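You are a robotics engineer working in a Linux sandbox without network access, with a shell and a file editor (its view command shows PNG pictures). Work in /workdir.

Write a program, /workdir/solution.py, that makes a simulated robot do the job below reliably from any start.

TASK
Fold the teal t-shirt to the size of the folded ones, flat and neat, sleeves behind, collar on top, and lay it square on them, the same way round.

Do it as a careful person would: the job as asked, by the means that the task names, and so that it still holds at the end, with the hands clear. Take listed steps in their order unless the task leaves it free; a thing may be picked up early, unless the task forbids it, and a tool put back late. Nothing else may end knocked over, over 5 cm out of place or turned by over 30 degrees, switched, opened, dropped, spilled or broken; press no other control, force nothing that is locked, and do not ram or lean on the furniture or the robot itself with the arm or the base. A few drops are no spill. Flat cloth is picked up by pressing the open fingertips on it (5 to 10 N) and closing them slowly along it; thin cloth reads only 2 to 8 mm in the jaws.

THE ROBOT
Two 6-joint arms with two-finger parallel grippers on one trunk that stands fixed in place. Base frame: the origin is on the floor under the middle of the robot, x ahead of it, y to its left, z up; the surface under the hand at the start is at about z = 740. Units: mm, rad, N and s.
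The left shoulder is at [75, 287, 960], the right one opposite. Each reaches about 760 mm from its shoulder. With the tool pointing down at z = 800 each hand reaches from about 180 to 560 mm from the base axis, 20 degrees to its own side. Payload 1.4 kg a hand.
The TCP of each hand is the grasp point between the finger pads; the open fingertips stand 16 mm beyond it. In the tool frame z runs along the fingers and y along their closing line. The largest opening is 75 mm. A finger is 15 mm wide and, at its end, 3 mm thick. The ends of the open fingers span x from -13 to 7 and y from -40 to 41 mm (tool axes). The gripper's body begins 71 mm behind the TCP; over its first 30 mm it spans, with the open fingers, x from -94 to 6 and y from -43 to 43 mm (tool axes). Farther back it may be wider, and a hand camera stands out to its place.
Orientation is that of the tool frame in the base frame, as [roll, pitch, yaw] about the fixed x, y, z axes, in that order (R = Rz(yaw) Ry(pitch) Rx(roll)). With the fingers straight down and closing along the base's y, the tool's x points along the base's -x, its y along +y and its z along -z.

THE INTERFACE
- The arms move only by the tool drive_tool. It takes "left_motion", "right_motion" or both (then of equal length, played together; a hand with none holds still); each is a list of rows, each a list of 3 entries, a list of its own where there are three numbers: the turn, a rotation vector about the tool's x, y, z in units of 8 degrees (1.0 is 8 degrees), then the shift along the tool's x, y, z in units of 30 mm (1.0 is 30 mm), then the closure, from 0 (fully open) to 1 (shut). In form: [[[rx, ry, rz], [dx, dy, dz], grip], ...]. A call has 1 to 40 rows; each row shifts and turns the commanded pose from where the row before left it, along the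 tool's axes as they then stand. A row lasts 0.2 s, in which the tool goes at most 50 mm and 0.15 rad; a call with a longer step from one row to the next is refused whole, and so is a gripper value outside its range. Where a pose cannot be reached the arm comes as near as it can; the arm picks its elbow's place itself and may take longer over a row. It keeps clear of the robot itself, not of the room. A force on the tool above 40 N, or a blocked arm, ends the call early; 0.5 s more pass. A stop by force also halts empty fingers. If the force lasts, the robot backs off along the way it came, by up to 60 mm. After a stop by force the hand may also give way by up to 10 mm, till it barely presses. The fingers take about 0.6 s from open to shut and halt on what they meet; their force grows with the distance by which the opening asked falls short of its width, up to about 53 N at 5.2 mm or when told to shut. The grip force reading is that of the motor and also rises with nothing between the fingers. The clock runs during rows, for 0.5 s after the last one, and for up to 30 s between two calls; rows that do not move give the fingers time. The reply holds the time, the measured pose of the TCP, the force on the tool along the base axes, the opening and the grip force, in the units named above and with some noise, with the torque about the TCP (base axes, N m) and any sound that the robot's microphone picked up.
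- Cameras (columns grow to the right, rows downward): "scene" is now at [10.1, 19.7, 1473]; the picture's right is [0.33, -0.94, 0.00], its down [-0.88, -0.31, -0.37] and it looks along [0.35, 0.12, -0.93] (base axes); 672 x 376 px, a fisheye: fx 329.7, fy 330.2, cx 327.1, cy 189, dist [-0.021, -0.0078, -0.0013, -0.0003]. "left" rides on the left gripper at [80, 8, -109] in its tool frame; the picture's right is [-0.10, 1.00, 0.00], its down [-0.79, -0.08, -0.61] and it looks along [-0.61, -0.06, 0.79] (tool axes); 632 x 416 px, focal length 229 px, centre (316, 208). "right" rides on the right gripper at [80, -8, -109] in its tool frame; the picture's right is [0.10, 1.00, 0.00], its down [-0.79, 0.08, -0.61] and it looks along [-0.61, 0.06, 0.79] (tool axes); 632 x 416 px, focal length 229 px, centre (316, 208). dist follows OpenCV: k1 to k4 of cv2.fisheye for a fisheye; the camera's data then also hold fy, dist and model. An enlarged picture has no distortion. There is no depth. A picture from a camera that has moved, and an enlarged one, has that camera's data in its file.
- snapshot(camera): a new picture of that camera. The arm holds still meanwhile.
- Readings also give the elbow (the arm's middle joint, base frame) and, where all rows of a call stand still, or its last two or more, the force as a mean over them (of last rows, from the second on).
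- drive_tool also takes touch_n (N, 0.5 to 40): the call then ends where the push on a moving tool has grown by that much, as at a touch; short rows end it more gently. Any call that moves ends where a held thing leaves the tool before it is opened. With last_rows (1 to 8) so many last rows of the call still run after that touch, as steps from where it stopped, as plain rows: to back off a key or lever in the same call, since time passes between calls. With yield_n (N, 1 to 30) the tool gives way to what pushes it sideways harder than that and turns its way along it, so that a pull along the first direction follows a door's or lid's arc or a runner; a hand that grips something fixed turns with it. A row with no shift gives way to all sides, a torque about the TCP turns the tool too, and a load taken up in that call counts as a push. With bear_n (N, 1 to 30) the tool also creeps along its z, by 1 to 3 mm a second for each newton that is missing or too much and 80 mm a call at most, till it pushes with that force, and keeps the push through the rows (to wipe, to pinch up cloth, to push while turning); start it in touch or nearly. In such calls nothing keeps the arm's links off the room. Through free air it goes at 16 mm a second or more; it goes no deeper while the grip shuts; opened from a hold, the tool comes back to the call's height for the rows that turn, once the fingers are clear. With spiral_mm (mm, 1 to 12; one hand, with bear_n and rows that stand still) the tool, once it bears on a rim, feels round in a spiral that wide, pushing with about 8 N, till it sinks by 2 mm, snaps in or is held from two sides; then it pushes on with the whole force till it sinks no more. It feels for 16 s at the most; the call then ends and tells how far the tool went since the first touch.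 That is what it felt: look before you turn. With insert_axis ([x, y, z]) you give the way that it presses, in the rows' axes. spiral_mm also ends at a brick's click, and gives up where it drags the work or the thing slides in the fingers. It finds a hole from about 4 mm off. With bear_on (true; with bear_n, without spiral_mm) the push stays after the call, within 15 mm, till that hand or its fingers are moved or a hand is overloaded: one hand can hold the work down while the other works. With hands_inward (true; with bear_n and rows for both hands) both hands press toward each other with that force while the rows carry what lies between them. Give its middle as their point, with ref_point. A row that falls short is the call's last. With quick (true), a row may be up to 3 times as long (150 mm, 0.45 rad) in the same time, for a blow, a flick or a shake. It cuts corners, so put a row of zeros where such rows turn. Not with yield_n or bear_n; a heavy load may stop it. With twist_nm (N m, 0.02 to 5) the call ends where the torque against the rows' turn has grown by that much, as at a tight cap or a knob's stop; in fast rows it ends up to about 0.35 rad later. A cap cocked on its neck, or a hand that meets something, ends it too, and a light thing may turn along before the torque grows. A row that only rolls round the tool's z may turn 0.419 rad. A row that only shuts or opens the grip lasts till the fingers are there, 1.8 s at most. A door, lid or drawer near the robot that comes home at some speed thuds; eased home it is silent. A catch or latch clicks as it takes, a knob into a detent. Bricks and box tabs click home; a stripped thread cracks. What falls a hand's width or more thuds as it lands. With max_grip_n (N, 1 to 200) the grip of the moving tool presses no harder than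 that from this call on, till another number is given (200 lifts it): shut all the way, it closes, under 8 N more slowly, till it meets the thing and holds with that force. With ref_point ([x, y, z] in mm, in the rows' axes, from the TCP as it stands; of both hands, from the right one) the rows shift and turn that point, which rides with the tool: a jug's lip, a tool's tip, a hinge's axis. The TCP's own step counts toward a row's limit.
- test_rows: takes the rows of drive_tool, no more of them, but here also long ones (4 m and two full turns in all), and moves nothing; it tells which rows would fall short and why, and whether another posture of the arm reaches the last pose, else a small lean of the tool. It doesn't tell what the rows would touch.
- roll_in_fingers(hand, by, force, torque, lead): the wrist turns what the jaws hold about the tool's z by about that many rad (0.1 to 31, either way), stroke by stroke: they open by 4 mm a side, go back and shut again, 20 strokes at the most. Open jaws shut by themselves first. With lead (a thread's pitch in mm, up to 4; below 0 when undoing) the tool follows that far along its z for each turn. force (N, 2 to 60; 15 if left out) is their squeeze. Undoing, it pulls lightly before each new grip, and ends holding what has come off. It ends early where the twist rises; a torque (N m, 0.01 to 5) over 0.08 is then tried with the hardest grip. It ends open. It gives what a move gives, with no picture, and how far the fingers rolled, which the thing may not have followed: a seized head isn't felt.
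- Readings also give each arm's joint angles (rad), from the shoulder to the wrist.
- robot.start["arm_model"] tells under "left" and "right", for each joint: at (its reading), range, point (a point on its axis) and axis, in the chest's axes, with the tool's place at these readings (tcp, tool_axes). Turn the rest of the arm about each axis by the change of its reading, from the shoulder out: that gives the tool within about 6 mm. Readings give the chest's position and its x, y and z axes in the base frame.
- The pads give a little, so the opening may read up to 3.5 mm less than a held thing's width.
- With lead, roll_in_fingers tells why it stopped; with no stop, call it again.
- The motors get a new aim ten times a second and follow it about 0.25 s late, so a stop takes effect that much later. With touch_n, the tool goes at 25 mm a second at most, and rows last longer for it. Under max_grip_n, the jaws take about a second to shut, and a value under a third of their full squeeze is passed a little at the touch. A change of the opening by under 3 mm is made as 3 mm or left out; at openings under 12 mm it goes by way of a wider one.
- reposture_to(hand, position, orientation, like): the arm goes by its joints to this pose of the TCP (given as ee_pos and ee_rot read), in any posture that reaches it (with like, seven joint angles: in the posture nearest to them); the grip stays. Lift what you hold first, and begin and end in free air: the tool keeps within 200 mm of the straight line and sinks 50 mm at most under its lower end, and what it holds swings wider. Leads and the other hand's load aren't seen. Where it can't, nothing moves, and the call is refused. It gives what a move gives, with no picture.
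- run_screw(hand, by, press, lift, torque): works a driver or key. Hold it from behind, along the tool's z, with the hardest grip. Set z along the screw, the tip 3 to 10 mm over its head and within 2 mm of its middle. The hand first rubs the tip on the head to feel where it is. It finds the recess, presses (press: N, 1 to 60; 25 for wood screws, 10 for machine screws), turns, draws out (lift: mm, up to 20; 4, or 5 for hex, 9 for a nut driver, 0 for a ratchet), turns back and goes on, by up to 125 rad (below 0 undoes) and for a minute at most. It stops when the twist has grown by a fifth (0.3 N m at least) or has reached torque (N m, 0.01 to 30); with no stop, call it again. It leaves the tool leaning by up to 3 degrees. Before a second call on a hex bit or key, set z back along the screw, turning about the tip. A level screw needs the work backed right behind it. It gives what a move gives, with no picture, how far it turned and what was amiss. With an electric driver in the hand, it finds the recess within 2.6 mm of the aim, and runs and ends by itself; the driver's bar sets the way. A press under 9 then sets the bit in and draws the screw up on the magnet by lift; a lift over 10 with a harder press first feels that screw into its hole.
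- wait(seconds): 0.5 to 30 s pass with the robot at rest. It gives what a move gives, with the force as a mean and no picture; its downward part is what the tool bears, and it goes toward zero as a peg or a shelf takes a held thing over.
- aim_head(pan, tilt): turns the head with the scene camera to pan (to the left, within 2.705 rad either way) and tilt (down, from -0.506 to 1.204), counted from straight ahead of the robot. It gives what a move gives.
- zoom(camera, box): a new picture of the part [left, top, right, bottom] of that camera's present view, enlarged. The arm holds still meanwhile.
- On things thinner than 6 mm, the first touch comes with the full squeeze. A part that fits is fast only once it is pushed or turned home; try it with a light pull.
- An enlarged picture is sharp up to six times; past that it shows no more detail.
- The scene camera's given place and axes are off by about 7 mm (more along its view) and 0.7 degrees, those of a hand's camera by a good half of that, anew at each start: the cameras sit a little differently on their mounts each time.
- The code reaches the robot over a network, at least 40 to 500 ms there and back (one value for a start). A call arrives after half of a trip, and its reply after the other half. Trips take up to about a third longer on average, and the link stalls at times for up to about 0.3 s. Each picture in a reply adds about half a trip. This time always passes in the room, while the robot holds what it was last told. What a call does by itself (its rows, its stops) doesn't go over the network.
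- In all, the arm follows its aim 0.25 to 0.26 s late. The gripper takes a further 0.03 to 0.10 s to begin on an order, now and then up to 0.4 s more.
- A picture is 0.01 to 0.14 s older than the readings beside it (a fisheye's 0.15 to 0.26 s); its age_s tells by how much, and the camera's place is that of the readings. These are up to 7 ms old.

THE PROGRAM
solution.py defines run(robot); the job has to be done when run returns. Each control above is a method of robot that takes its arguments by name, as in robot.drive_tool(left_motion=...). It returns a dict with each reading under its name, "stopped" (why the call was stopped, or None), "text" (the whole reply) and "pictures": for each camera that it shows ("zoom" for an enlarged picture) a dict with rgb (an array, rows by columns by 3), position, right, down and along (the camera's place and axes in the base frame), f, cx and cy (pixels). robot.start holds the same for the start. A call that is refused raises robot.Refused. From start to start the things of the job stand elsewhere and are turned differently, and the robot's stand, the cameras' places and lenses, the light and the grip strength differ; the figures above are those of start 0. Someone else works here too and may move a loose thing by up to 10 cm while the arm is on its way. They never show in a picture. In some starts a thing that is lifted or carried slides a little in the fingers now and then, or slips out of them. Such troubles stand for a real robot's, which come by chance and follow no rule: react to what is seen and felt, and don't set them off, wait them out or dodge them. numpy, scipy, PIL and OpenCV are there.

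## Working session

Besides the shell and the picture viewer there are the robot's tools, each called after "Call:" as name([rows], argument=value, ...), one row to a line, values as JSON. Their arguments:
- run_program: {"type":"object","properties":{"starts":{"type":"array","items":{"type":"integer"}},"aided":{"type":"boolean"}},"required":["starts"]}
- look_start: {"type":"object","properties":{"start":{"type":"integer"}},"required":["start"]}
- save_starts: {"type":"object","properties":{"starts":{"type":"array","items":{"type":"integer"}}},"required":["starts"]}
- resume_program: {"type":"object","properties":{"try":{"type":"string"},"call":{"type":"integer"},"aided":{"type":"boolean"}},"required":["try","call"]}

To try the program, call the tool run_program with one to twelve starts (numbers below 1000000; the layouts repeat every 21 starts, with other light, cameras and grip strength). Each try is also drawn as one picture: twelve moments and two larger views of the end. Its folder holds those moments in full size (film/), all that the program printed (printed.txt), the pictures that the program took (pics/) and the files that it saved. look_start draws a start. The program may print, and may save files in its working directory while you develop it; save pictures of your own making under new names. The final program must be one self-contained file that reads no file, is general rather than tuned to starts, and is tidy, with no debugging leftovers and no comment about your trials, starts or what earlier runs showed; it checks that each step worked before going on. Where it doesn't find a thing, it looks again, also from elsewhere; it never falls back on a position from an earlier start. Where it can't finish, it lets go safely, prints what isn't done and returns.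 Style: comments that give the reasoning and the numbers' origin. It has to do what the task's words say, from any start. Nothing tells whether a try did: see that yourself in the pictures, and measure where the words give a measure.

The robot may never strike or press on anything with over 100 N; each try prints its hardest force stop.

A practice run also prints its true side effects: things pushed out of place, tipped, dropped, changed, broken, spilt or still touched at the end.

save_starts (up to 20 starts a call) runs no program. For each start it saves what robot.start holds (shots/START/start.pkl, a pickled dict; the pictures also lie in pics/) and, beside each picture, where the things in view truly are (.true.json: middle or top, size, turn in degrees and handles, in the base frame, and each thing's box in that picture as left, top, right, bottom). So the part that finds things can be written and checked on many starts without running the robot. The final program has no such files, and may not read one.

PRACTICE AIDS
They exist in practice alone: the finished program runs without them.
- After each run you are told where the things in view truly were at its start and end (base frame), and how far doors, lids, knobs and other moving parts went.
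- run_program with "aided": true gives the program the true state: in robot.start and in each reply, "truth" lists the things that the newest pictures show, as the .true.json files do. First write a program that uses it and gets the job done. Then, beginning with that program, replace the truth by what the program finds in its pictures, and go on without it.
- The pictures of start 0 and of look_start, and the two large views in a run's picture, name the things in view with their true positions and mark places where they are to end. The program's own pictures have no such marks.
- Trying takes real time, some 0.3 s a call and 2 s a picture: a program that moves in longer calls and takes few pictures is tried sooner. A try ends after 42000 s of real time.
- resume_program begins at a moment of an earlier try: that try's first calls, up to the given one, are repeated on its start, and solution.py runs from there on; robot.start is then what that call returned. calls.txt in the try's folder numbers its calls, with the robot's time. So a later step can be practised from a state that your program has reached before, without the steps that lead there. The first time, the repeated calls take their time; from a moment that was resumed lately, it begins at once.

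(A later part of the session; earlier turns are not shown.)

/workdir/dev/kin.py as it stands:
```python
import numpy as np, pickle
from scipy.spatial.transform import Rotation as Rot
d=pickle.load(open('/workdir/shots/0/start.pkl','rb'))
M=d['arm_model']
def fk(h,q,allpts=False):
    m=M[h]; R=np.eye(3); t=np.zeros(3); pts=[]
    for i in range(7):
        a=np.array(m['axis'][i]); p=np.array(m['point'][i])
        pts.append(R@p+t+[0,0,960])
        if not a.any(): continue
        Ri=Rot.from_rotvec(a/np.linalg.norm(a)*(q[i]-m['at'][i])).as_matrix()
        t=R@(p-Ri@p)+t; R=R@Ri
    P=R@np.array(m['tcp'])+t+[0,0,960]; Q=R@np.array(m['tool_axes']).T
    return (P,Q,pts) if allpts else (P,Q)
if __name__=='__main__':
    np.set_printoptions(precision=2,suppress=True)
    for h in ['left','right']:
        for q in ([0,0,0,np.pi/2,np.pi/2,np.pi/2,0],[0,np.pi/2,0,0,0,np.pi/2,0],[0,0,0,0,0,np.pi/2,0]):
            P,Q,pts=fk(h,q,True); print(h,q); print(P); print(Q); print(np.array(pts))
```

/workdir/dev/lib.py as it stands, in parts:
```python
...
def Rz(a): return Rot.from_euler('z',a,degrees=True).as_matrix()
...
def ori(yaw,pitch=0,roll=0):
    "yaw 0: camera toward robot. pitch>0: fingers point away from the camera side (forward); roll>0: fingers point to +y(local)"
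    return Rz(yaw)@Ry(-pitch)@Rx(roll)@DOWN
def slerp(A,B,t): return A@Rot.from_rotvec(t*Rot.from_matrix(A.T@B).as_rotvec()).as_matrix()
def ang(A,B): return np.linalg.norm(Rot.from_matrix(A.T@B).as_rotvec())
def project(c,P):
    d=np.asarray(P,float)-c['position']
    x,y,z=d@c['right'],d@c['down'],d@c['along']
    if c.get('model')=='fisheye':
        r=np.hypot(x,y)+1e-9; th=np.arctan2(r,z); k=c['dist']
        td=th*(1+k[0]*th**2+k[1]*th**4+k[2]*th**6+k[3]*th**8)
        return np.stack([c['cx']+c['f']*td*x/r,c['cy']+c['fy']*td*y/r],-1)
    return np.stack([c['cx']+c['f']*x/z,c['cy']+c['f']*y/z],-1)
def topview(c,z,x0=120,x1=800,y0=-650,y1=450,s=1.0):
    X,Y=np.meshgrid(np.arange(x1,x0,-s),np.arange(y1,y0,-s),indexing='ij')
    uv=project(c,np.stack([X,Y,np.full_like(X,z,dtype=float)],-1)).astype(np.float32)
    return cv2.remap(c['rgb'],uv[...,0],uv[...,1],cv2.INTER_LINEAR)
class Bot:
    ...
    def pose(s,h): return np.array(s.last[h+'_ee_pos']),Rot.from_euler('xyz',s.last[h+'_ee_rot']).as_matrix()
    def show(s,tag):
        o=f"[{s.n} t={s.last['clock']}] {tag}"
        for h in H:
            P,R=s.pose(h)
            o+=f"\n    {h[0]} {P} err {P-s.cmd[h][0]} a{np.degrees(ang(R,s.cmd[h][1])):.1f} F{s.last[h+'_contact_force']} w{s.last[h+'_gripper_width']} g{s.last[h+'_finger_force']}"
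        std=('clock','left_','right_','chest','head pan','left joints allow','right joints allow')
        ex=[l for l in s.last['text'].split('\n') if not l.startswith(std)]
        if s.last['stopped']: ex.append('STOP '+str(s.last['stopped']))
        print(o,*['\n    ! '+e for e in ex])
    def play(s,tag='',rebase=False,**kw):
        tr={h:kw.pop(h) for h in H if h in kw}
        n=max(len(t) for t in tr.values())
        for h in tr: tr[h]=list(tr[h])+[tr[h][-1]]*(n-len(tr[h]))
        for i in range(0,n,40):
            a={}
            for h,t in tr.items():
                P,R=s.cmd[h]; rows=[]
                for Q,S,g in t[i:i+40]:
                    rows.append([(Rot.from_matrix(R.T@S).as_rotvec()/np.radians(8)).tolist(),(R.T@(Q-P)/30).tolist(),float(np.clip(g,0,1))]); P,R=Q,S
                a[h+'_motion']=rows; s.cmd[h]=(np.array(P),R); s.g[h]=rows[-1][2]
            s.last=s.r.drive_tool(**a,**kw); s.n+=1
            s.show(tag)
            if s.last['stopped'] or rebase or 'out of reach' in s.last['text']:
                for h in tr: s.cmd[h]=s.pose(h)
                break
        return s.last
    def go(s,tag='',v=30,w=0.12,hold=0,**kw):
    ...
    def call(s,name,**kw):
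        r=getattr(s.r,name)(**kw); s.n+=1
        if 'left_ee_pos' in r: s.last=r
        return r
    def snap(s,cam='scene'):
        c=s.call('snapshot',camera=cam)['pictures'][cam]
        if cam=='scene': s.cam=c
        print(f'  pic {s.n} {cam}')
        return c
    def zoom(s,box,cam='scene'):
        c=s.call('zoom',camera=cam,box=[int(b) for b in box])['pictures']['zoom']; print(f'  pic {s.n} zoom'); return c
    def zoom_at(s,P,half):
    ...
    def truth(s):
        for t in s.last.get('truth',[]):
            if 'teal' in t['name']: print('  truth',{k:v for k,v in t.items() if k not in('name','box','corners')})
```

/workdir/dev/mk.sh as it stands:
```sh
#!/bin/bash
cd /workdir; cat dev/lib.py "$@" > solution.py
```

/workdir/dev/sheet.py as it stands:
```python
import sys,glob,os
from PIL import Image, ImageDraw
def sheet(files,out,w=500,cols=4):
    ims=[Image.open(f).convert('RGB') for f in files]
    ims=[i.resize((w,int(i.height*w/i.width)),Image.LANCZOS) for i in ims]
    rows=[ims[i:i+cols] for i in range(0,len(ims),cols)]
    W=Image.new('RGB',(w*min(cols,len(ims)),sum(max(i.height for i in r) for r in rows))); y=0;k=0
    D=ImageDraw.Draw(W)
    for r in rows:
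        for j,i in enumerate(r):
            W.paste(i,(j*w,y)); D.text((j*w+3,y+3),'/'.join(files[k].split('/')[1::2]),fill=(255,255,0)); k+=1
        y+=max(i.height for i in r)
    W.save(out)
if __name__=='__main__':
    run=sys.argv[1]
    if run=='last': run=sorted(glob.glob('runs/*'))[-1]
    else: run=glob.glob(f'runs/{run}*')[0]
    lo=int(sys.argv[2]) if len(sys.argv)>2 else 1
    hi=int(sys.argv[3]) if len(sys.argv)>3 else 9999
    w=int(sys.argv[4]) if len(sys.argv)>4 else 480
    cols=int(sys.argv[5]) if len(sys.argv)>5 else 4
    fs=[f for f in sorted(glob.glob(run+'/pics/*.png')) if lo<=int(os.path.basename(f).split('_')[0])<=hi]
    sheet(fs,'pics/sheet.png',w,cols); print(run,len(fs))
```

View /workdir/pics/sheet.png

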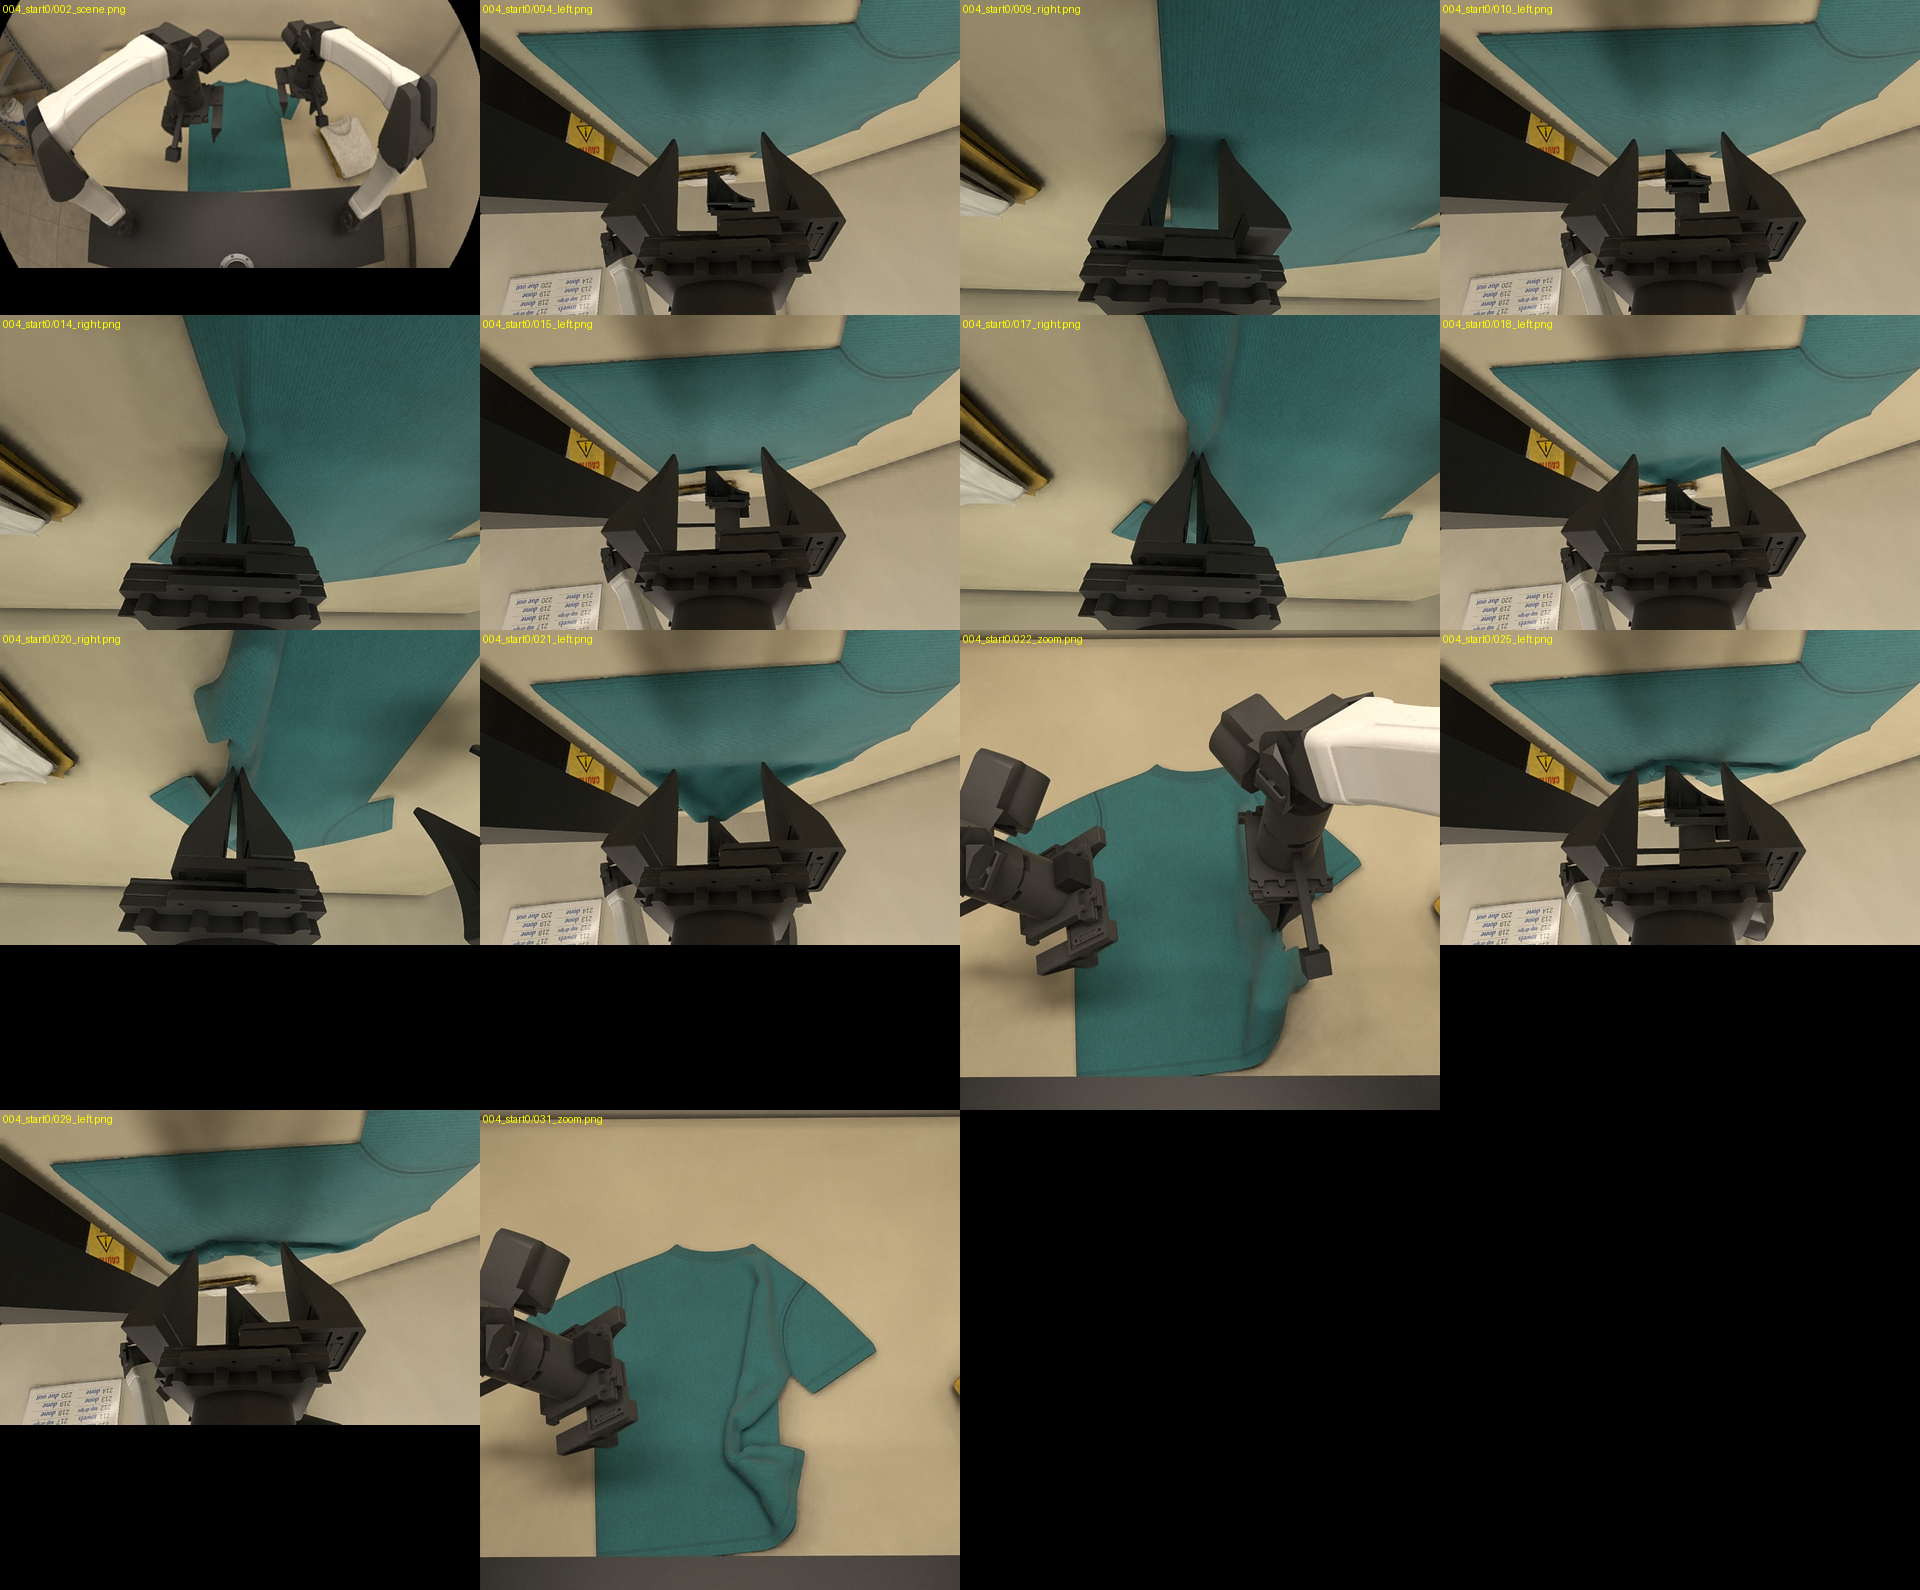

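```bash
cd /workdir; cat > dev/geo.py <<'EOF'
import sys,json; sys.path.insert(0,'dev')
from lib import *
from PIL import Image
def load(f):
    c=json.load(open(f.replace('.png','.json')))
    for k in ('position','right','down','along'): c[k]=np.array(c[k])
    c['rgb']=np.array(Image.open(f).convert('RGB')); return c
if __name__=='__main__':
    c=load('runs/003_start0/pics/008_zoom.png')
    T=topview(c,742)
    m=((T[...,1].astype(int)-T[...,0])>15).astype(np.uint8)
    cs,_=cv2.findContours(m,cv2.RETR_EXTERNAL,cv2.CHAIN_APPROX_NONE); k=max(cs,key=cv2.contourArea)
    p=cv2.approxPolyDP(k,2.0,True)[:,0]
    xy=np.stack([800-p[:,1],450-p[:,0]],1).astype(float); print(xy.tolist())
    a=np.arctan2(11+12,624-190); U=np.array([np.cos(a),np.sin(a)]); V=np.array([-U[1],U[0]])
    print(np.stack([(xy-[190,-12])@U,(xy-[190,-12])@V],1).round().tolist())
EOF
python3 dev/geo.py
python3 - <<'EOF'
import re
s=open('/workdir/dev/lib.py').read()
s=s.replace('''        o=f"[{s.n} t={s.last['clock']}] {tag}"
        for h in H:
            P,R=s.pose(h)
            o+=f"\\n    {h[0]} {P} err {P-s.cmd[h][0]} a{np.degrees(ang(R,s.cmd[h][1])):.1f} F{s.last[h+'_contact_force']} w{s.last[h+'_gripper_width']} g{s.last[h+'_finger_force']}"
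''','''        o=f"[{s.n} t={s.last['clock']:.0f}] {tag}"
        f=lambda v:','.join(f'{x:.0f}' for x in v)
        for h in hs:
            P,R=s.pose(h)
            o+=f" | {h[0]} {f(P)} e{f(P-s.cmd[h][0])} F{f(s.last[h+'_contact_force'])} w{s.last[h+'_gripper_width']}"
''').replace("def show(s,tag):","def show(s,tag,hs=H):").replace("s.show(tag)","s.show(tag,list(tr))")
s=s.replace("        if s.last['stopped']: ex.append('STOP '+str(s.last['stopped']))\n","        ex=[e.replace('the force on the tool changed by as much as was asked; the commanded pose now lies on the row\\'s line, as far along as the tool got','touch')[:200] for e in ex]\n")
s=s.replace("        print(f'  pic {s.n} {cam}')\n","").replace("; print(f'  pic {s.n} zoom')","")
s+='''    def bear(s,tag,n,rows=4,hands=H):
        return s.play(tag,bear_n=n,rebase=True,**{h:[(*s.cmd[h],s.g[h])]*rows for h in hands})
    def touch(s,h,depth=30,n=4):
        return s.go('touch',v=4,touch_n=n,**{h:(s.cmd[h][0]-[0,0,depth],)})
    def park(s):
        s.go('park',v=45,w=.14,left=((280,400,900),ori(0)),right=((280,-560,900),ori(-20)))
    def top(s):
        return s.zoom([200,40,480,320])
'''
open('/workdir/dev/lib.py','w').write(s)
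EOF
cat > dev/e2.py <<'EOF'
def run(robot):
    b=Bot(robot); t0=time.time()
    b.call('aim_head',pan=0.0,tilt=1.1); b.snap()
    b.go('mid',left=((270,100,860),ori(0),0),right=((480,-100,860),ori(45),0))
    b.go('over',left=((270,0,790),ori(0),0),right=((500,0,790),ori(80),0))
    b.go('near',left=((270,0,768),),right=((500,0,768),),hold=1)
    b.touch('left'); b.touch('right')
    b.bear('bear',3)
    C=np.array([385,0,0.]); tr={}
    for h in H:
        P,R=b.cmd[h]
        tr[h]=[(Rz(-90*t)@(P-C)+C+[40*t,0,0],Rz(-90*t)@R,0) for t in np.linspace(0,1,26)[1:]]
    b.play('turn',bear_n=3,rebase=True,**tr)
    b.top(); b.truth()
    b.go('up',**{h:(b.cmd[h][0]+[0,0,80],) for h in H})
    b.park(); b.top(); b.truth()
    print('real',time.time()-t0)
EOF
dev/mk.sh dev/e2.py
```

```text
[[550.0, -262.0], [559.0, -252.0], [604.0, -162.0], [634.0, -71.0], [648.0, -47.0], [634.0, -24.0], [629.0, 3.0], [630.0, 31.0], [642.0, 59.0], [627.0, 76.0], [581.0, 171.0], [528.0, 251.0], [520.0, 258.0], [514.0, 258.0], [431.0, 199.0], [447.0, 165.0], [445.0, 162.0], [192.0, 147.0], [191.0, 7.0], [202.0, -186.0], [466.0, -174.0], [455.0, -212.0], [539.0, -259.0]]
[[346.0, -269.0], [356.0, -259.0], [405.0, -172.0], [440.0, -82.0], [456.0, -59.0], [443.0, -35.0], [439.0, -8.0], [442.0, 20.0], [455.0, 47.0], [441.0, 65.0], [400.0, 162.0], [351.0, 245.0], [344.0, 252.0], [338.0, 252.0], [252.0, 198.0], [266.0, 163.0], [264.0, 160.0], [10.0, 159.0], [2.0, 19.0], [3.0, -174.0], [267.0, -176.0], [254.0, -214.0], [335.0, -265.0]]
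```

Call:
run_program(starts=[0], aided=true)

```text
start 0: the program ran to its end; ended at 22 s after 13 calls; force stops 0; side effects: none; picture: runs/005_start0/film.png
truly, at the start (base frame, mm): teal t-shirt middle [421.0, 0.0, 742.0], its own corners (two of the hem, then the upper outer ends) [[199.0, -178.0, 742.0], [181.0, 154.0, 742.0], [523.0, 258.0, 743.0], [549.0, -246.0, 743.0]], the middle of its top edge [624.0, 11.0, 742.0], 100% lying open; folded white t-shirt middle [336.0, -409.0, 771.0], turned -73.0 degrees; folded yellow t-shirt middle [346.0, -398.0, 750.0], turned -75.0 degrees
truly, at the end (base frame, mm): teal t-shirt middle [452.0, 14.0, 744.0], its own corners (two of the hem, then the upper outer ends) [[196.0, -90.0, 742.0], [300.0, 227.0, 742.0], [551.0, 239.0, 741.0], [525.0, -249.0, 742.0]], the middle of its top edge [640.0, -10.0, 742.0], 96% lying open; folded white t-shirt middle [336.0, -409.0, 771.0], turned -73.0 degrees; folded yellow t-shirt middle [346.0, -398.0, 750.0], turned -75.0 degrees
[3 t=3] mid | l 268,103,861 e-2,3,1 F-0,0,1 w74.9 | r 482,-98,862 e2,2,2 F-4,-2,1 w74.9
[4 t=5] over | l 269,54,826 e-1,54,36 F-2,2,-0 w74.9 | r 480,-70,832 e-20,-70,42 F0,1,-1 w74.9 
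    ! right hand out of reach, approached as far as the arm can: row 3 (row 3: joint 4 at its end (1 is at the shoulder); short by 22.0 mm and 0.105 rad)
[5 t=6] near | l 269,40,811 e-1,40,43 F-1,2,-0 w74.9 | r 488,-62,834 e-12,-62,66 F-2,-1,0 w74.9 
    ! right hand out of reach, approached as far as the arm can: row 1 (row 1: joint 4 at its end (1 is at the shoulder); short by 19.0 mm and 0.0 rad)
[6 t=8] touch | l 271,37,783 e2,-3,2 F-0,-0,2 w74.9
[7 t=10] touch | r 483,-66,804 e-5,-4,-0 F3,1,0 w74.9 
    ! stopped in row 8 (right hand): touch
[8 t=12] bear | l 271,37,779 e2,-4,-2 F0,1,2 w74.9 | r 482,-67,802 e-1,-1,-3 F-1,-1,0 w74.9
[9 t=17] turn | l 459,114,760 e-3,0,-20 F-5,1,4 w74.9 | r 355,-99,766 e-3,-2,-35 F2,2,-1 w74.9
  truth {'centre': [451.0, 13.0, 744.0], 'top_z': 771.0, 'own_corners': [[196.0, -90.0, 742.0], [301.0, 226.0, 742.0], [545.0, 236.0, 742.0], [525.0, -248.0, 742.0]], 'lies_open': 0.95, 'neck': [640.0, -10.0, 742.0]}
[11 t=18] up | l 465,111,833 e6,-3,-6 F0,0,-1 w74.9 | r 359,-95,845 e4,4,-1 F-0,1,-1 w74.9
[12 t=21] park | l 291,408,890 e11,8,-10 F1,1,-0 w74.9 | r 272,-556,900 e-8,4,-0 F-2,1,-0 w74.9
  truth {'centre': [452.0, 14.0, 744.0], 'top_z': 771.0, 'own_corners': [[196.0, -90.0, 742.0], [300.0, 227.0, 742.0], [551.0, 239.0, 741.0], [525.0, -249.0, 742.0]], 'lies_open': 0.96, 'neck': [640.0, -10.0, 742.0]}
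real 37.54024887084961
```

```bash
cd /workdir; python3 dev/sheet.py last 3 999 600
```

```text
runs/005_start0 2
```

View /workdir/pics/sheet.png

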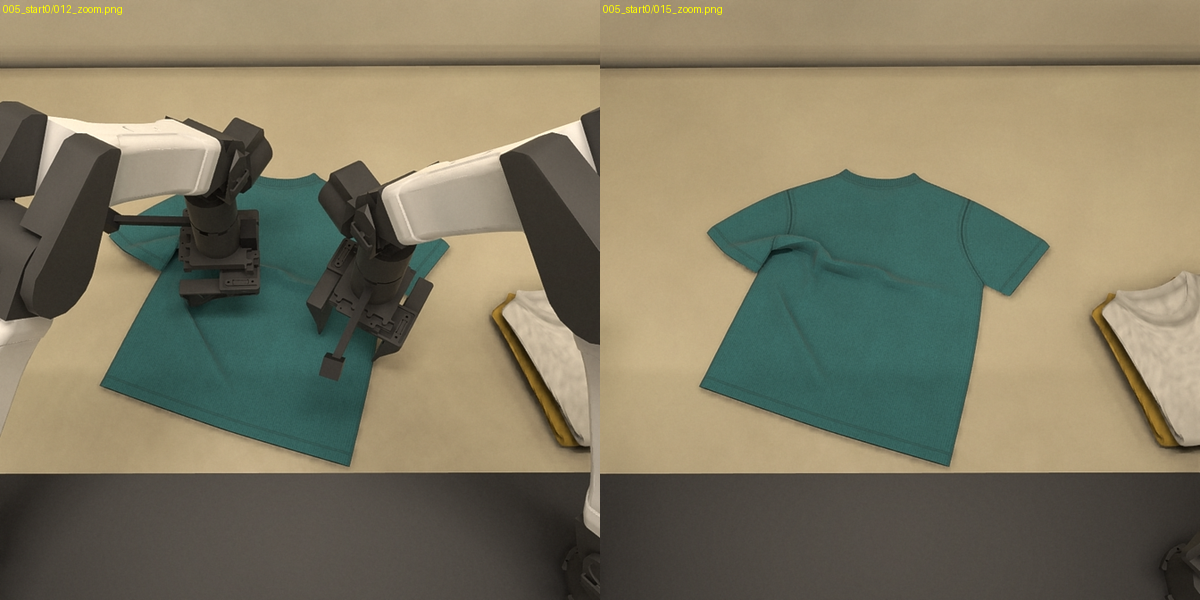

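```bash
cd /workdir; cat >> dev/lib.py <<'EOF'
    def tip(s,h):
        P,R=s.cmd[h]; return P+16*R[:,2]
BASE={'left':np.array([60.,300,960]),'right':np.array([60.,-300,960])}
def ik(h,P,R):
    "returns joint angles and the smallest margin (rad; reach counted 200 mm per rad)"
    x,z=R[:,0],R[:,2]
    Y=np.asarray(P,float)-166.3*z-44*x-BASE[h]
    az=np.arctan2(Y[1],Y[0]); er=np.array([np.cos(az),np.sin(az),0]); et=np.array([-er[1],er[0],0])
    pitch=np.arctan2(z@er,z[2])%(2*np.pi)
    side=np.arcsin(np.clip(z@et,-1,1))
    wr,wz=Y@er-74*np.sin(pitch)-20,Y[2]-74*np.cos(pitch)
    D=np.hypot(wr,wz); L1,L2=264,252.2
    el=np.arccos(np.clip((D*D-L1*L1-L2*L2)/(2*L1*L2),-1,1))
    q1=np.arctan2(wr,wz)-np.arctan2(L2*np.sin(el),L1+L2*np.cos(el))
    q3=el+np.arctan2(60,245); q4=pitch-q1-q3
    x0=np.cos(pitch)*er-np.sin(pitch)*np.array([0,0,1.])
    roll=np.arctan2(np.cross(x0,x)@z,x0@x)
    m=min((L1+L2-D)/200,1.536-abs(q4),2.059-abs(roll),1.536-abs(side),3.054-q3,2.059-q1,q1+1.536)
    return np.array([az,q1,q3,q4,side,roll]),m
def tcp(T,R): return np.asarray(T,float)-16*R[:,2]
def fit(h,T,yaw,pitch=0,roll=0,need=0.07):
    best=None
    for d in sorted(range(-60,61,2),key=abs):
        if not -55<=pitch+d<=42: continue
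        R=ori(yaw,pitch+d,roll); m=ik(h,tcp(T,R),R)[1]
        if m>=need: return pitch+d
        if best is None or m>best[0]: best=(m,pitch+d)
    print('  nofit',h,T,yaw,best); return best[1]
def tp(h,T,yaw,pitch=0,roll=0,g=None):
    R=ori(yaw,fit(h,T,yaw,pitch,roll),roll); return (tcp(T,R),R,g)
EOF
cat > dev/t.py <<'EOF'
import sys; sys.path.insert(0,'dev')
from lib import *
import kin
np.set_printoptions(precision=3,suppress=True)
for h in H:
  for q in ([.3,.5,0,1.2,.9,1.3,.4],[-.3,.9,0,.8,1.2,1.9,-1.4]):
    P,R=kin.fk(h,q); print(q,ik(h,P,R))
for h,T,y in [('right',(490,-235,742),0),('right',(490,45,745),0),('right',(490,-95,890),0),('left',(205,-165,742),0),('left',(205,-95,810),0),('left',(500,75,760),0),('left',(500,75,760),-90),('left',(400,75,950),0)]:
    print(h,T,y,fit(h,T,y))
EOF
python3 dev/t.py
cat > dev/ops.py <<'EOF'
ZT=741.
def G(w): return 1-w/75
def pinch(b,spots,width=30,force=5,z=ZT,keep=None):
    "spots: h->(xy,yaw,pitch,roll); keep: h->world dir of the finger that stays"
    b.go('over',v=45,w=.14,**{h:tp(h,(*s[0],z+50),*s[1:],g=G(width)) for h,s in spots.items()})
    b.go('near',hold=1,**{h:(b.cmd[h][0]-[0,0,38],) for h in spots})
    for h in spots: b.touch(h)
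    tr={}
    for h in spots:
        P,R=b.cmd[h]; d=np.zeros(3)
        if keep and h in keep: d=R[:,1]*np.sign(R[:,1]@keep[h])*(width-4)/2
        tr[h]=[(P,R,G(width))]*2+[(P+d*t,R,G(width*(1-t))) for t in np.linspace(0,1,7)[1:]]+[(P+d,R,1)]*2
    b.play('pinch',bear_n=force,rebase=True,**tr)
def smooth_fit(h,Ts,yaws,pitches,rolls):
    p=np.array([fit(h,T,y,p,r) for T,y,p,r in zip(Ts,yaws,pitches,rolls)],float)
    return p
def path(b,h,Ts,yaws,pitches,rolls,g=1):
    n=len(Ts); yaws,pitches,rolls=[np.broadcast_to(a,n) for a in (yaws,pitches,rolls)]
    p=smooth_fit(h,Ts,yaws,pitches,rolls); R0=b.cmd[h][1]; out=[]
    for T,y,q,r in zip(Ts,yaws,p,rolls):
        R=ori(y,q,r); a=ang(R0,R)
        if a>.14: R=slerp(R0,R,.14/a)
        out.append((tcp(T,R),R,g)); R0=R
    return out
def release(b,hs,width=30,up=60,away=None):
    b.go('open',hold=3,**{h:(None,None,G(width)) for h in hs})
    b.go('up',v=15,**{h:(b.cmd[h][0]+[0,0,up]+(away[h] if away else 0),) for h in hs})
def side_fold(b,O,a,sg):
    "sg=-1: right side"
    U=np.array([np.cos(np.radians(a)),np.sin(np.radians(a)),0]); V=np.array([-U[1],U[0],0])
    W=lambda u,v:np.array([*O,0])+u*U+v*V
    hs,hh=('right','left') if sg<0 else ('left','right')
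    pts={hs:(322,sg*232),hh:(14,sg*160)}
    yaw={hs:a,hh:a}
    pinch(b,{h:(W(*pts[h])[:2],yaw[h],0,0) for h in H},keep={h:-sg*V for h in H})
    b.snap('left'); b.snap('right')
    tr={}; t=np.linspace(0,1,25)[1:]
    for h in H:
        T0=b.tip(h); r=abs((T0-W(0,0))@V)-92
        Ts=[T0-sg*V*r*(1-np.cos(np.pi*k))+[0,0,.8*r*np.sin(np.pi*k)+14*k] for k in t]
        tr[h]=path(b,h,Ts,yaw[h],0,-sg*25*np.clip(2*t-1,0,1)*-1)
    b.play('fold',**{h:tr[h][:12] for h in H}); b.top()
    b.play('fold',**{h:tr[h][12:] for h in H}); b.top()
    release(b,H)
EOF
cat > dev/e3.py <<'EOF'
def run(robot):
    b=Bot(robot); t0=time.time()
    b.call('aim_head',pan=0.0,tilt=1.1); b.snap()
    b.go('mid',left=((270,0,860),ori(0),0),right=((450,-230,860),ori(0),0))
    side_fold(b,(190,-12),3,-1)
    b.park(); b.top(); b.truth()
    print('real',time.time()-t0)
EOF
dev/mk.sh dev/ops.py dev/e3.py
```

```text
[0.3, 0.5, 0, 1.2, 0.9, 1.3, 0.4] (array([-0.3  ,  0.5  ,  1.2  ,  0.9  , -0.271, -0.4  ]), np.float64(0.2912435786423947))
[-0.3, 0.9, 0, 0.8, 1.2, 1.9, -1.4] (array([0.3  , 0.901, 0.798, 1.201, 0.329, 1.4  ]), np.float64(0.09977115645143385))
[0.3, 0.5, 0, 1.2, 0.9, 1.3, 0.4] (array([0.3  , 0.5  , 1.2  , 0.9  , 0.271, 0.4  ]), np.float64(0.2911292563686939))
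[-0.3, 0.9, 0, 0.8, 1.2, 1.9, -1.4] (array([-0.3  ,  0.9  ,  0.8  ,  1.2  , -0.329, -1.4  ]), np.float64(0.10029194114912741))
right (490, -235, 742) 0 0
right (490, 45, 745) 0 20
right (490, -95, 890) 0 8
left (205, -165, 742) 0 0
left (205, -95, 810) 0 0
left (500, 75, 760) 0 4
left (500, 75, 760) -90 0
left (400, 75, 950) 0 4
```

Call:
run_program(starts=[0], aided=true)

```text
start 0: the program ran to its end; ended at 25 s after 18 calls; force stops 0; side effects: none; picture: runs/006_start0/film.png
truly, at the start (base frame, mm): teal t-shirt middle [421.0, 0.0, 742.0], its own corners (two of the hem, then the upper outer ends) [[199.0, -178.0, 742.0], [181.0, 154.0, 742.0], [523.0, 258.0, 743.0], [549.0, -246.0, 743.0]], the middle of its top edge [624.0, 11.0, 742.0], 100% lying open; folded white t-shirt middle [336.0, -409.0, 771.0], turned -73.0 degrees; folded yellow t-shirt middle [346.0, -398.0, 750.0], turned -75.0 degrees
truly, at the end (base frame, mm): teal t-shirt middle [418.0, 28.0, 745.0], its own corners (two of the hem, then the upper outer ends) [[206.0, -83.0, 750.0], [182.0, 142.0, 742.0], [525.0, 245.0, 742.0], [475.0, 29.0, 762.0]], the middle of its top edge [622.0, -4.0, 742.0], 74% lying open; folded white t-shirt middle [336.0, -409.0, 771.0], turned -73.0 degrees; folded yellow t-shirt middle [346.0, -398.0, 750.0], turned -75.0 degrees
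[3 t=3] mid | l 268,4,860 e-2,4,0 F-2,3,-1 w74.9 | r 447,-231,861 e-3,-1,1 F-3,-1,1 w74.9
[4 t=5] over | l 215,-177,810 e3,-6,3 F-1,4,-1 w30.2 | r 516,-225,815 e-7,2,8 F-6,-0,0 w30.2 
    ! right hand out of reach, approached as far as the arm can: row 5 (row 5: the arm would meet the other arm; short by 9.0 mm and 0.0 rad)
[5 t=6] near | l 212,-168,772 e-3,9,0 F-1,1,1 w30.2 | r 513,-225,777 e-4,-1,-0 F-0,0,1 w30.2
[6 t=8] touch | l 211,-168,762 e-4,9,20 F1,1,4 w30.2 
    ! left hand out of reach, approached as far as the arm can: row 5 (row 5: the arm would meet the robot's body; short by 4.0 mm and 0.0 rad) 
    ! stopped in row 6 (left hand): touch
[7 t=10] touch | r 513,-225,759 e-3,-0,12 F-4,-1,1 w30.2 
    ! stopped in row 8 (right hand): touch
[8 t=12] pinch | l 210,-161,761 e-0,-6,-2 F1,-5,6 w0.0 | r 511,-215,757 e-1,-3,-2 F-2,-1,6 w2.5
  nofit right [497.8  38.7 767.7] 3 (np.float64(0.06150010670169536), np.int64(42))
  nofit right [497.7  39.8 755. ] 3 (np.float64(0.0160926715499744), np.int64(42))
[11 t=15] fold | l 205,-97,809 e-2,7,-5 F2,-4,-1 w0.0 | r 499,-87,860 e-3,1,-5 F4,2,-1 w2.5
[13 t=19] fold | l 204,-31,770 e1,8,-3 F1,-0,1 w0.0 | r 493,51,773 e5,5,8 F-4,-4,2 w2.5 
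    ! right hand out of reach, approached as far as the arm can: row 12 (row 12: the arm would meet the other arm; short by 9.0 mm and 0.017 rad)
[15 t=20] open | l 205,-32,771 e1,-2,1 F-0,1,1 w29.9 | r 493,50,773 e0,-0,0 F-2,-3,1 w30.2
[16 t=21] up | l 206,-33,792 e2,-3,-39 F0,-0,-2 w29.9 | r 494,50,797 e1,-0,-36 F-0,-0,-1 w30.2 
    ! left hand out of reach, approached as far as the arm can: row 2 (row 2: the arm would meet the other arm; short by 10.0 mm and 0.0 rad)
[17 t=25] park | l 283,398,900 e3,-2,0 F-2,-0,-1 w29.9 | r 283,-564,907 e3,-4,7 F-2,2,-0 w30.2
  truth {'centre': [418.0, 28.0, 745.0], 'top_z': 776.0, 'own_corners': [[206.0, -83.0, 750.0], [182.0, 142.0, 742.0], [525.0, 245.0, 742.0], [475.0, 29.0, 762.0]], 'lies_open': 0.74, 'neck': [622.0, -4.0, 742.0]}
real 114.46146273612976
```

```bash
cd /workdir; python3 dev/sheet.py last 3 999 560 3
```

```text
runs/006_start0 5
```

View /workdir/pics/sheet.png

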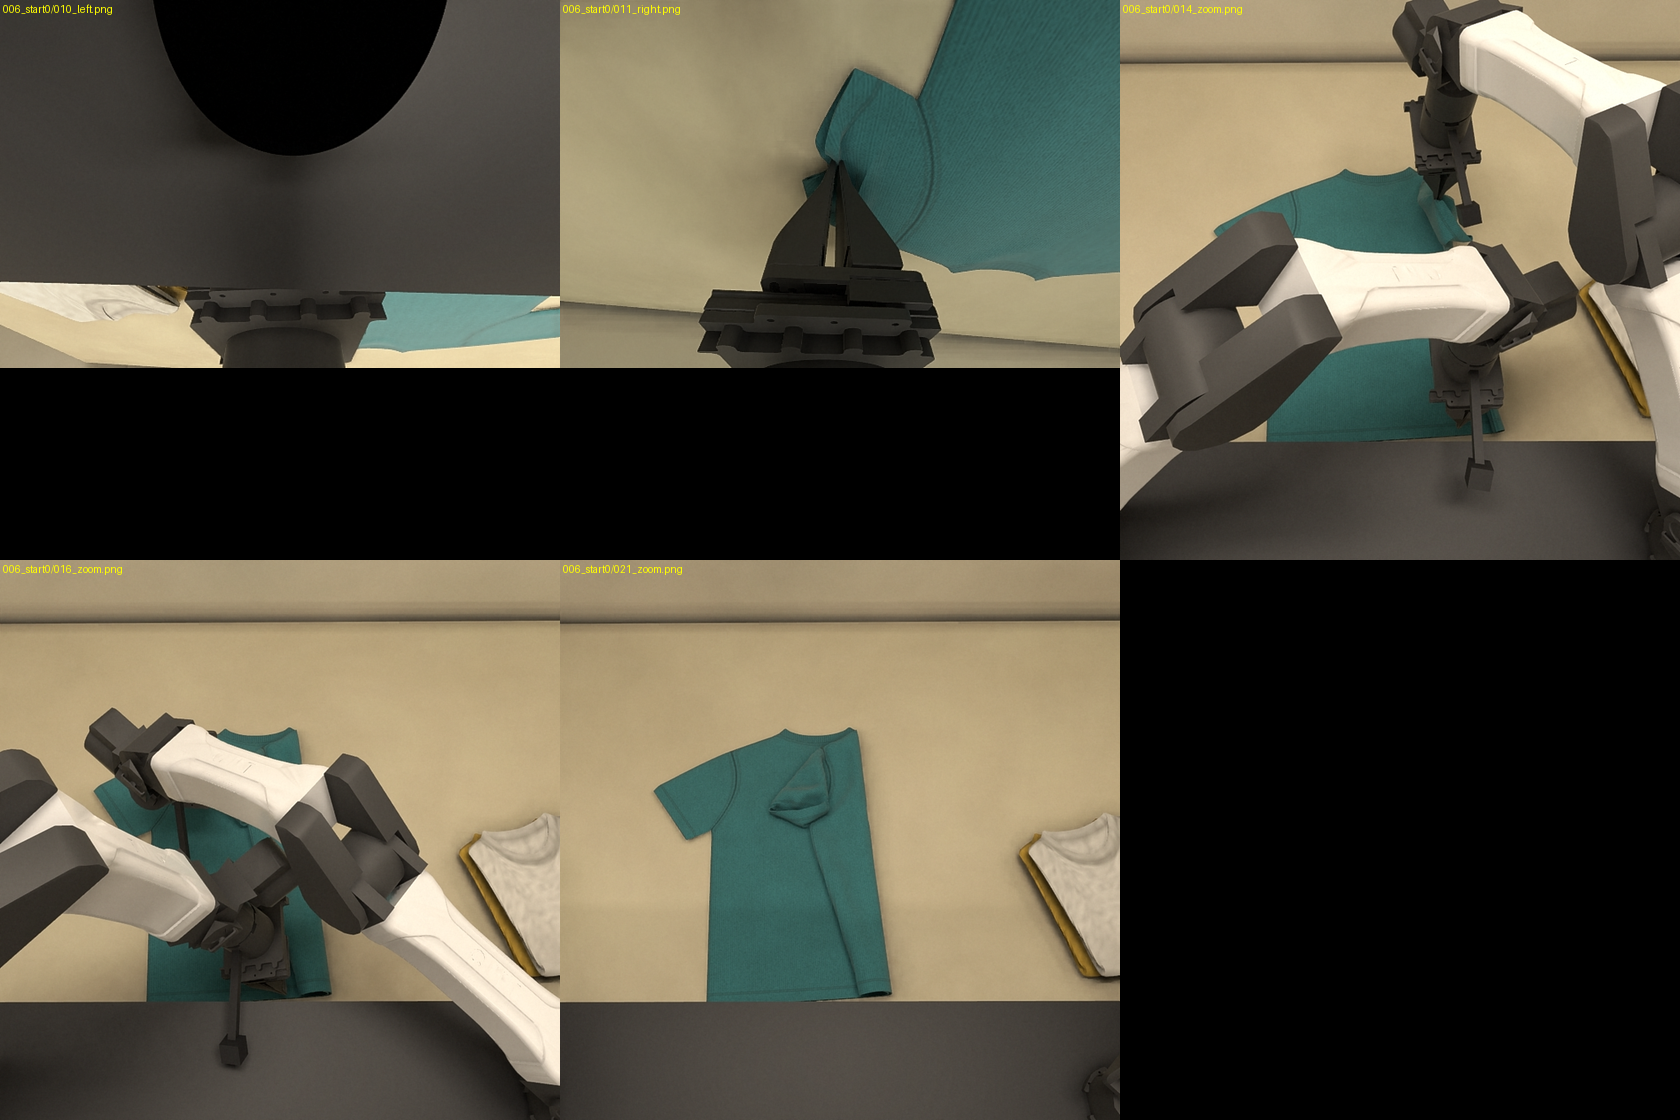

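```bash
cd /workdir; cat > dev/t.py <<'EOF'
import sys,pickle; sys.path.insert(0,'dev')
from geo import *
def ray(c,u,v): return c['along']+c['right']*(u-c['cx'])/c['f']+c['down']*(v-c['cy'])/c['f']
A=[];B=[]
c=load('runs/003_start0/pics/008_zoom.png'); d=ray(c,336,625); A.append([d[2],-d[0]]);B.append(d[2]*c['position'][0]-d[0]*c['position'][2])
c=load('runs/006_start0/pics/010_left.png'); d=ray(c,316,289*632/560); A.append([d[2],-d[0]]);B.append(d[2]*c['position'][0]-d[0]*c['position'][2])
print(np.linalg.solve(A,B), c['position'])
c=load('shots/0/pics/000_left.png'); d=ray(c,200,36); A.append([d[2],-d[0]]);B.append(d[2]*c['position'][0]-d[0]*c['position'][2])
print(np.linalg.lstsq(np.array(A),np.array(B),rcond=None))
EOF
python3 dev/t.py
cat > dev/e4.py <<'EOF'
import pickle
def run(robot):
    b=Bot(robot); rng=np.random.default_rng(0); out=[]
    b.go('mid',left=((300,330,860),ori(0),0),right=((300,-330,860),ori(0),0),hold=2)
    def rows(h,P,R):
        Q,S=b.cmd[h]; return [[(Rot.from_matrix(S.T@R).as_rotvec()/np.radians(8)).tolist(),(S.T@(P-Q)/30).tolist(),0]]
    def samp(h,lo,hi):
        while True:
            T=rng.uniform(lo,hi); az=np.degrees(np.arctan2(*(T-BASE[h])[[1,0]]))
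            R=ori(az+rng.uniform(-100,100),rng.uniform(-25,45),rng.uniform(-30,30))
            if ik(h,tcp(T,R),R)[1]>.08: return tcp(T,R),R
    t0=time.time()
    for i in range(700):
        if i<200:
            p={'right':samp('right',(160,-520,740),(260,100,800))}
        else:
            while True:
                p={'left':samp('left',(260,-150,740),(600,200,860)),'right':samp('right',(260,-150,740),(600,200,860))}
                if p['left'][0][1]>p['right'][0][1]-80 and 80<np.linalg.norm(p['left'][0]-p['right'][0])<380: break
        try: r=robot.test_rows(**{h+'_motion':rows(h,*v) for h,v in p.items()})['text']
        except robot.Refused as e: r='REF '+str(e)
        out.append((p,r))
    pickle.dump((b.cmd,out),open('coll.pkl','wb'))
    for p,r in out[:6]+out[200:208]: print(r[:220])
    print(time.time()-t0)
EOF
dev/mk.sh dev/ops.py dev/e4.py
```

```text
[164.5 853.8] [ 130.1 -155.5  870.3]
(array([168. , 851.3]), array([13.8]), np.int32(2), array([1.7, 0.9]))
```

Call:
run_program(starts=[0], aided=true)

```text
start 0: the program ran to its end; ended at 39 s after 701 calls; force stops 0; side effects: none; picture: runs/007_start0/film.png
truly, at the start (base frame, mm): teal t-shirt middle [421.0, 0.0, 742.0], its own corners (two of the hem, then the upper outer ends) [[199.0, -178.0, 742.0], [181.0, 154.0, 742.0], [523.0, 258.0, 743.0], [549.0, -246.0, 743.0]], the middle of its top edge [624.0, 11.0, 742.0], 100% lying open; folded white t-shirt middle [336.0, -409.0, 771.0], turned -73.0 degrees; folded yellow t-shirt middle [346.0, -398.0, 750.0], turned -75.0 degrees
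truly, at the end (base frame, mm): teal t-shirt middle [421.0, 0.0, 742.0], its own corners (two of the hem, then the upper outer ends) [[199.0, -178.0, 742.0], [181.0, 154.0, 742.0], [523.0, 258.0, 743.0], [549.0, -246.0, 743.0]], the middle of its top edge [624.0, 11.0, 742.0], 100% lying open; folded white t-shirt middle [336.0, -409.0, 771.0], turned -73.0 degrees; folded yellow t-shirt middle [346.0, -398.0, 750.0], turned -75.0 degrees
[1 t=3] mid | l 300,334,862 e-0,4,2 F-0,0,0 w74.9 | r 299,-330,860 e-1,0,-0 F1,-0,0 w74.9
right hand would fall short: row 1 (row 1: the arm would meet the robot's body; short by 64.0 mm and 0.559 rad; no clear posture reaches the last pose from here)
every row is in reach
every row is in reach
right hand would fall short: row 1 (row 1: the arm would meet the robot's body; short by 17.0 mm and 0.122 rad; no clear posture reaches the last pose from here; it does with the tool turned by [-0.192, 0.175, -0.052] ra
right hand would fall short: row 1 (row 1: the arm would meet the robot's body; short by 51.0 mm and 0.087 rad; no clear posture reaches the last pose from here; it does with the tool turned by [-0.297, 0.419, -0.087] ra
every row is in reach
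every row is in reach
every row is in reach
every row is in reach
left hand would fall short: row 1 (row 1: the arm would meet the other arm; short by 22.0 mm and 0.087 rad; another posture of the arm reaches the last pose)
right hand would fall short: row 1 (row 1: the arm would meet 
left hand would fall short: row 1 (row 1: the arm would meet the other arm; short by 143.0 mm and 0.314 rad; another posture of the arm reaches the last pose)
right hand would fall short: row 1 (row 1: the arm would meet
left hand would fall short: row 1 (row 1: the arm would meet the other arm; short by 25.0 mm and 0.087 rad; another posture of the arm reaches the last pose)
right hand would fall short: row 1 (row 1: the arm would meet 
right hand would fall short: row 1 (row 1: the arm would meet the robot's body; short by 19.0 mm and 0.035 rad; no clear posture reaches the last pose from here; it does with the tool turned by [-0.157, 0.122, -0.175] ra
every row is in reach
61.08430600166321
```

```bash
cd /workdir; cat > dev/coll.py <<'EOF'
import sys,pickle; sys.path.insert(0,'dev')
from lib import *
from scipy.optimize import minimize
def balls(h,P,R):
    (az,q1,q3,q4,side,roll),m=ik(h,P,R); er=np.array([np.cos(az),np.sin(az),0]); ez=np.array([0,0,1.])
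    d=lambda a:np.sin(a)*er+np.cos(a)*ez
    S=BASE[h]+20*er; E=S+264*d(q1); E2=E+60*d(q1+q3-np.pi/2); W=E2+245*d(q1+q3); p=q1+q3+q4; Y=W+74*d(p)
    t=lambda *v:P+R@np.array(v,float)
    seg=lambda A,B,n:np.array([A+(B-A)*k for k in np.linspace(0,1,n)])
    return [seg(S,E,8),seg(E2,W,8),seg(W,Y,3),seg(Y,Y+65*d(p-np.pi/2),3),seg(Y,t(-44,0,-110),3),
            np.array([t(x,y,-88) for x in (-75,-44,-12) for y in (-25,25)]),np.array([t(80,8 if h=='left' else -8,-115)]),np.array([t(-3,y,z) for y in (-36,36) for z in (8,-20,-50)])]
if __name__=='__main__':
    np.set_printoptions(precision=1)
    cmd,out=pickle.load(open('runs/007_start0/coll.pkl','rb'))
    D=[];y=[]
    for p,r in out[200:]:
        if r.startswith('every'): lab=0
        elif 'other arm' in r and ('no clear' in r or 'another' in r): lab=1
        else: continue
        Dm=np.full((8,8),1e9)
        for t in (1,.9,.8,.7):
            A,B=[balls(h,cmd[h][0]+(p[h][0]-cmd[h][0])*t,slerp(cmd[h][1],p[h][1],t)) for h in H]
            Dm=np.minimum(Dm,[[np.linalg.norm(a[:,None]-b[None],axis=-1).min() for b in B] for a in A])
        D.append(Dm); y.append(lab)
    D=np.array(D);y=np.array(y); print(len(y),y.mean())
    r0=np.array([45,40,45,40,40,25,22,10.])
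    cl=lambda r:(D-r[:,None]-r[None]).min((1,2))
    f=lambda r:np.logaddexp(0,(2*y-1)*cl(r)/4).sum()+((r-r0)**2).sum()/200
    r=minimize(f,r0,method='Powell').x; c=cl(r); print(r,((c<0)!=y).mean(),np.sort(c[y==1])[-8:],np.sort(c[y==0])[:8])
    D=[];y=[]
    for p,rr in out[:200]:
        lab=0 if rr.startswith('every') else 1
        if lab and 'no clear' not in rr: continue
        A=balls('right',*p['right'])
        D.append([np.hypot(np.maximum(a[:,0]-167,0),np.maximum(a[:,2]-852,0)+np.maximum(822-a[:,2],0)).min() for a in A]); y.append(lab)
    D=np.array(D);y=np.array(y); c=(D-r).min(1); print(y.mean(),((c<0)!=y).mean(),np.sort(c[y==1])[-8:],np.sort(c[y==0])[:8])
    for k in np.argsort(-c*y)[:6]: print(D[k]-r)
EOF
python3 dev/coll.py
```

```text
469 0.3304904051172708
[69.8 34.3 20.  35.4 15.1 22.3 -5.4  6.2] 0.07249466950959488 [ 6.4  6.8  7.   7.5 15.4 27.4 32.5 43.1] [-53.9 -38.9 -37.6 -35.1 -34.3 -29.7 -29.3 -19. ]
0.583756345177665 0.20304568527918782 [15.  16.1 16.9 17.2 19.4 20.7 20.9 30.2] [-11.7  -6.2  -6.2  -4.3  -4.3  -1.    3.8   4.5]
[ 38.2 142.4 103.7  88.4  71.   30.2 155.3  49.4]
[ 38.2 143.3  96.1  80.7  75.3  26.3  20.9  31. ]
[ 38.2 161.3 112.4  97.   69.7  30.6 133.9  20.7]
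[ 38.2 146.9 105.5  90.1  82.8  38.7  19.4  49.5]
[ 38.2 124.9  82.3  67.   65.4  26.3  17.2  40.9]
[ 38.2 140.4 102.8  87.5  79.6  30.6  16.9  26.8]
```

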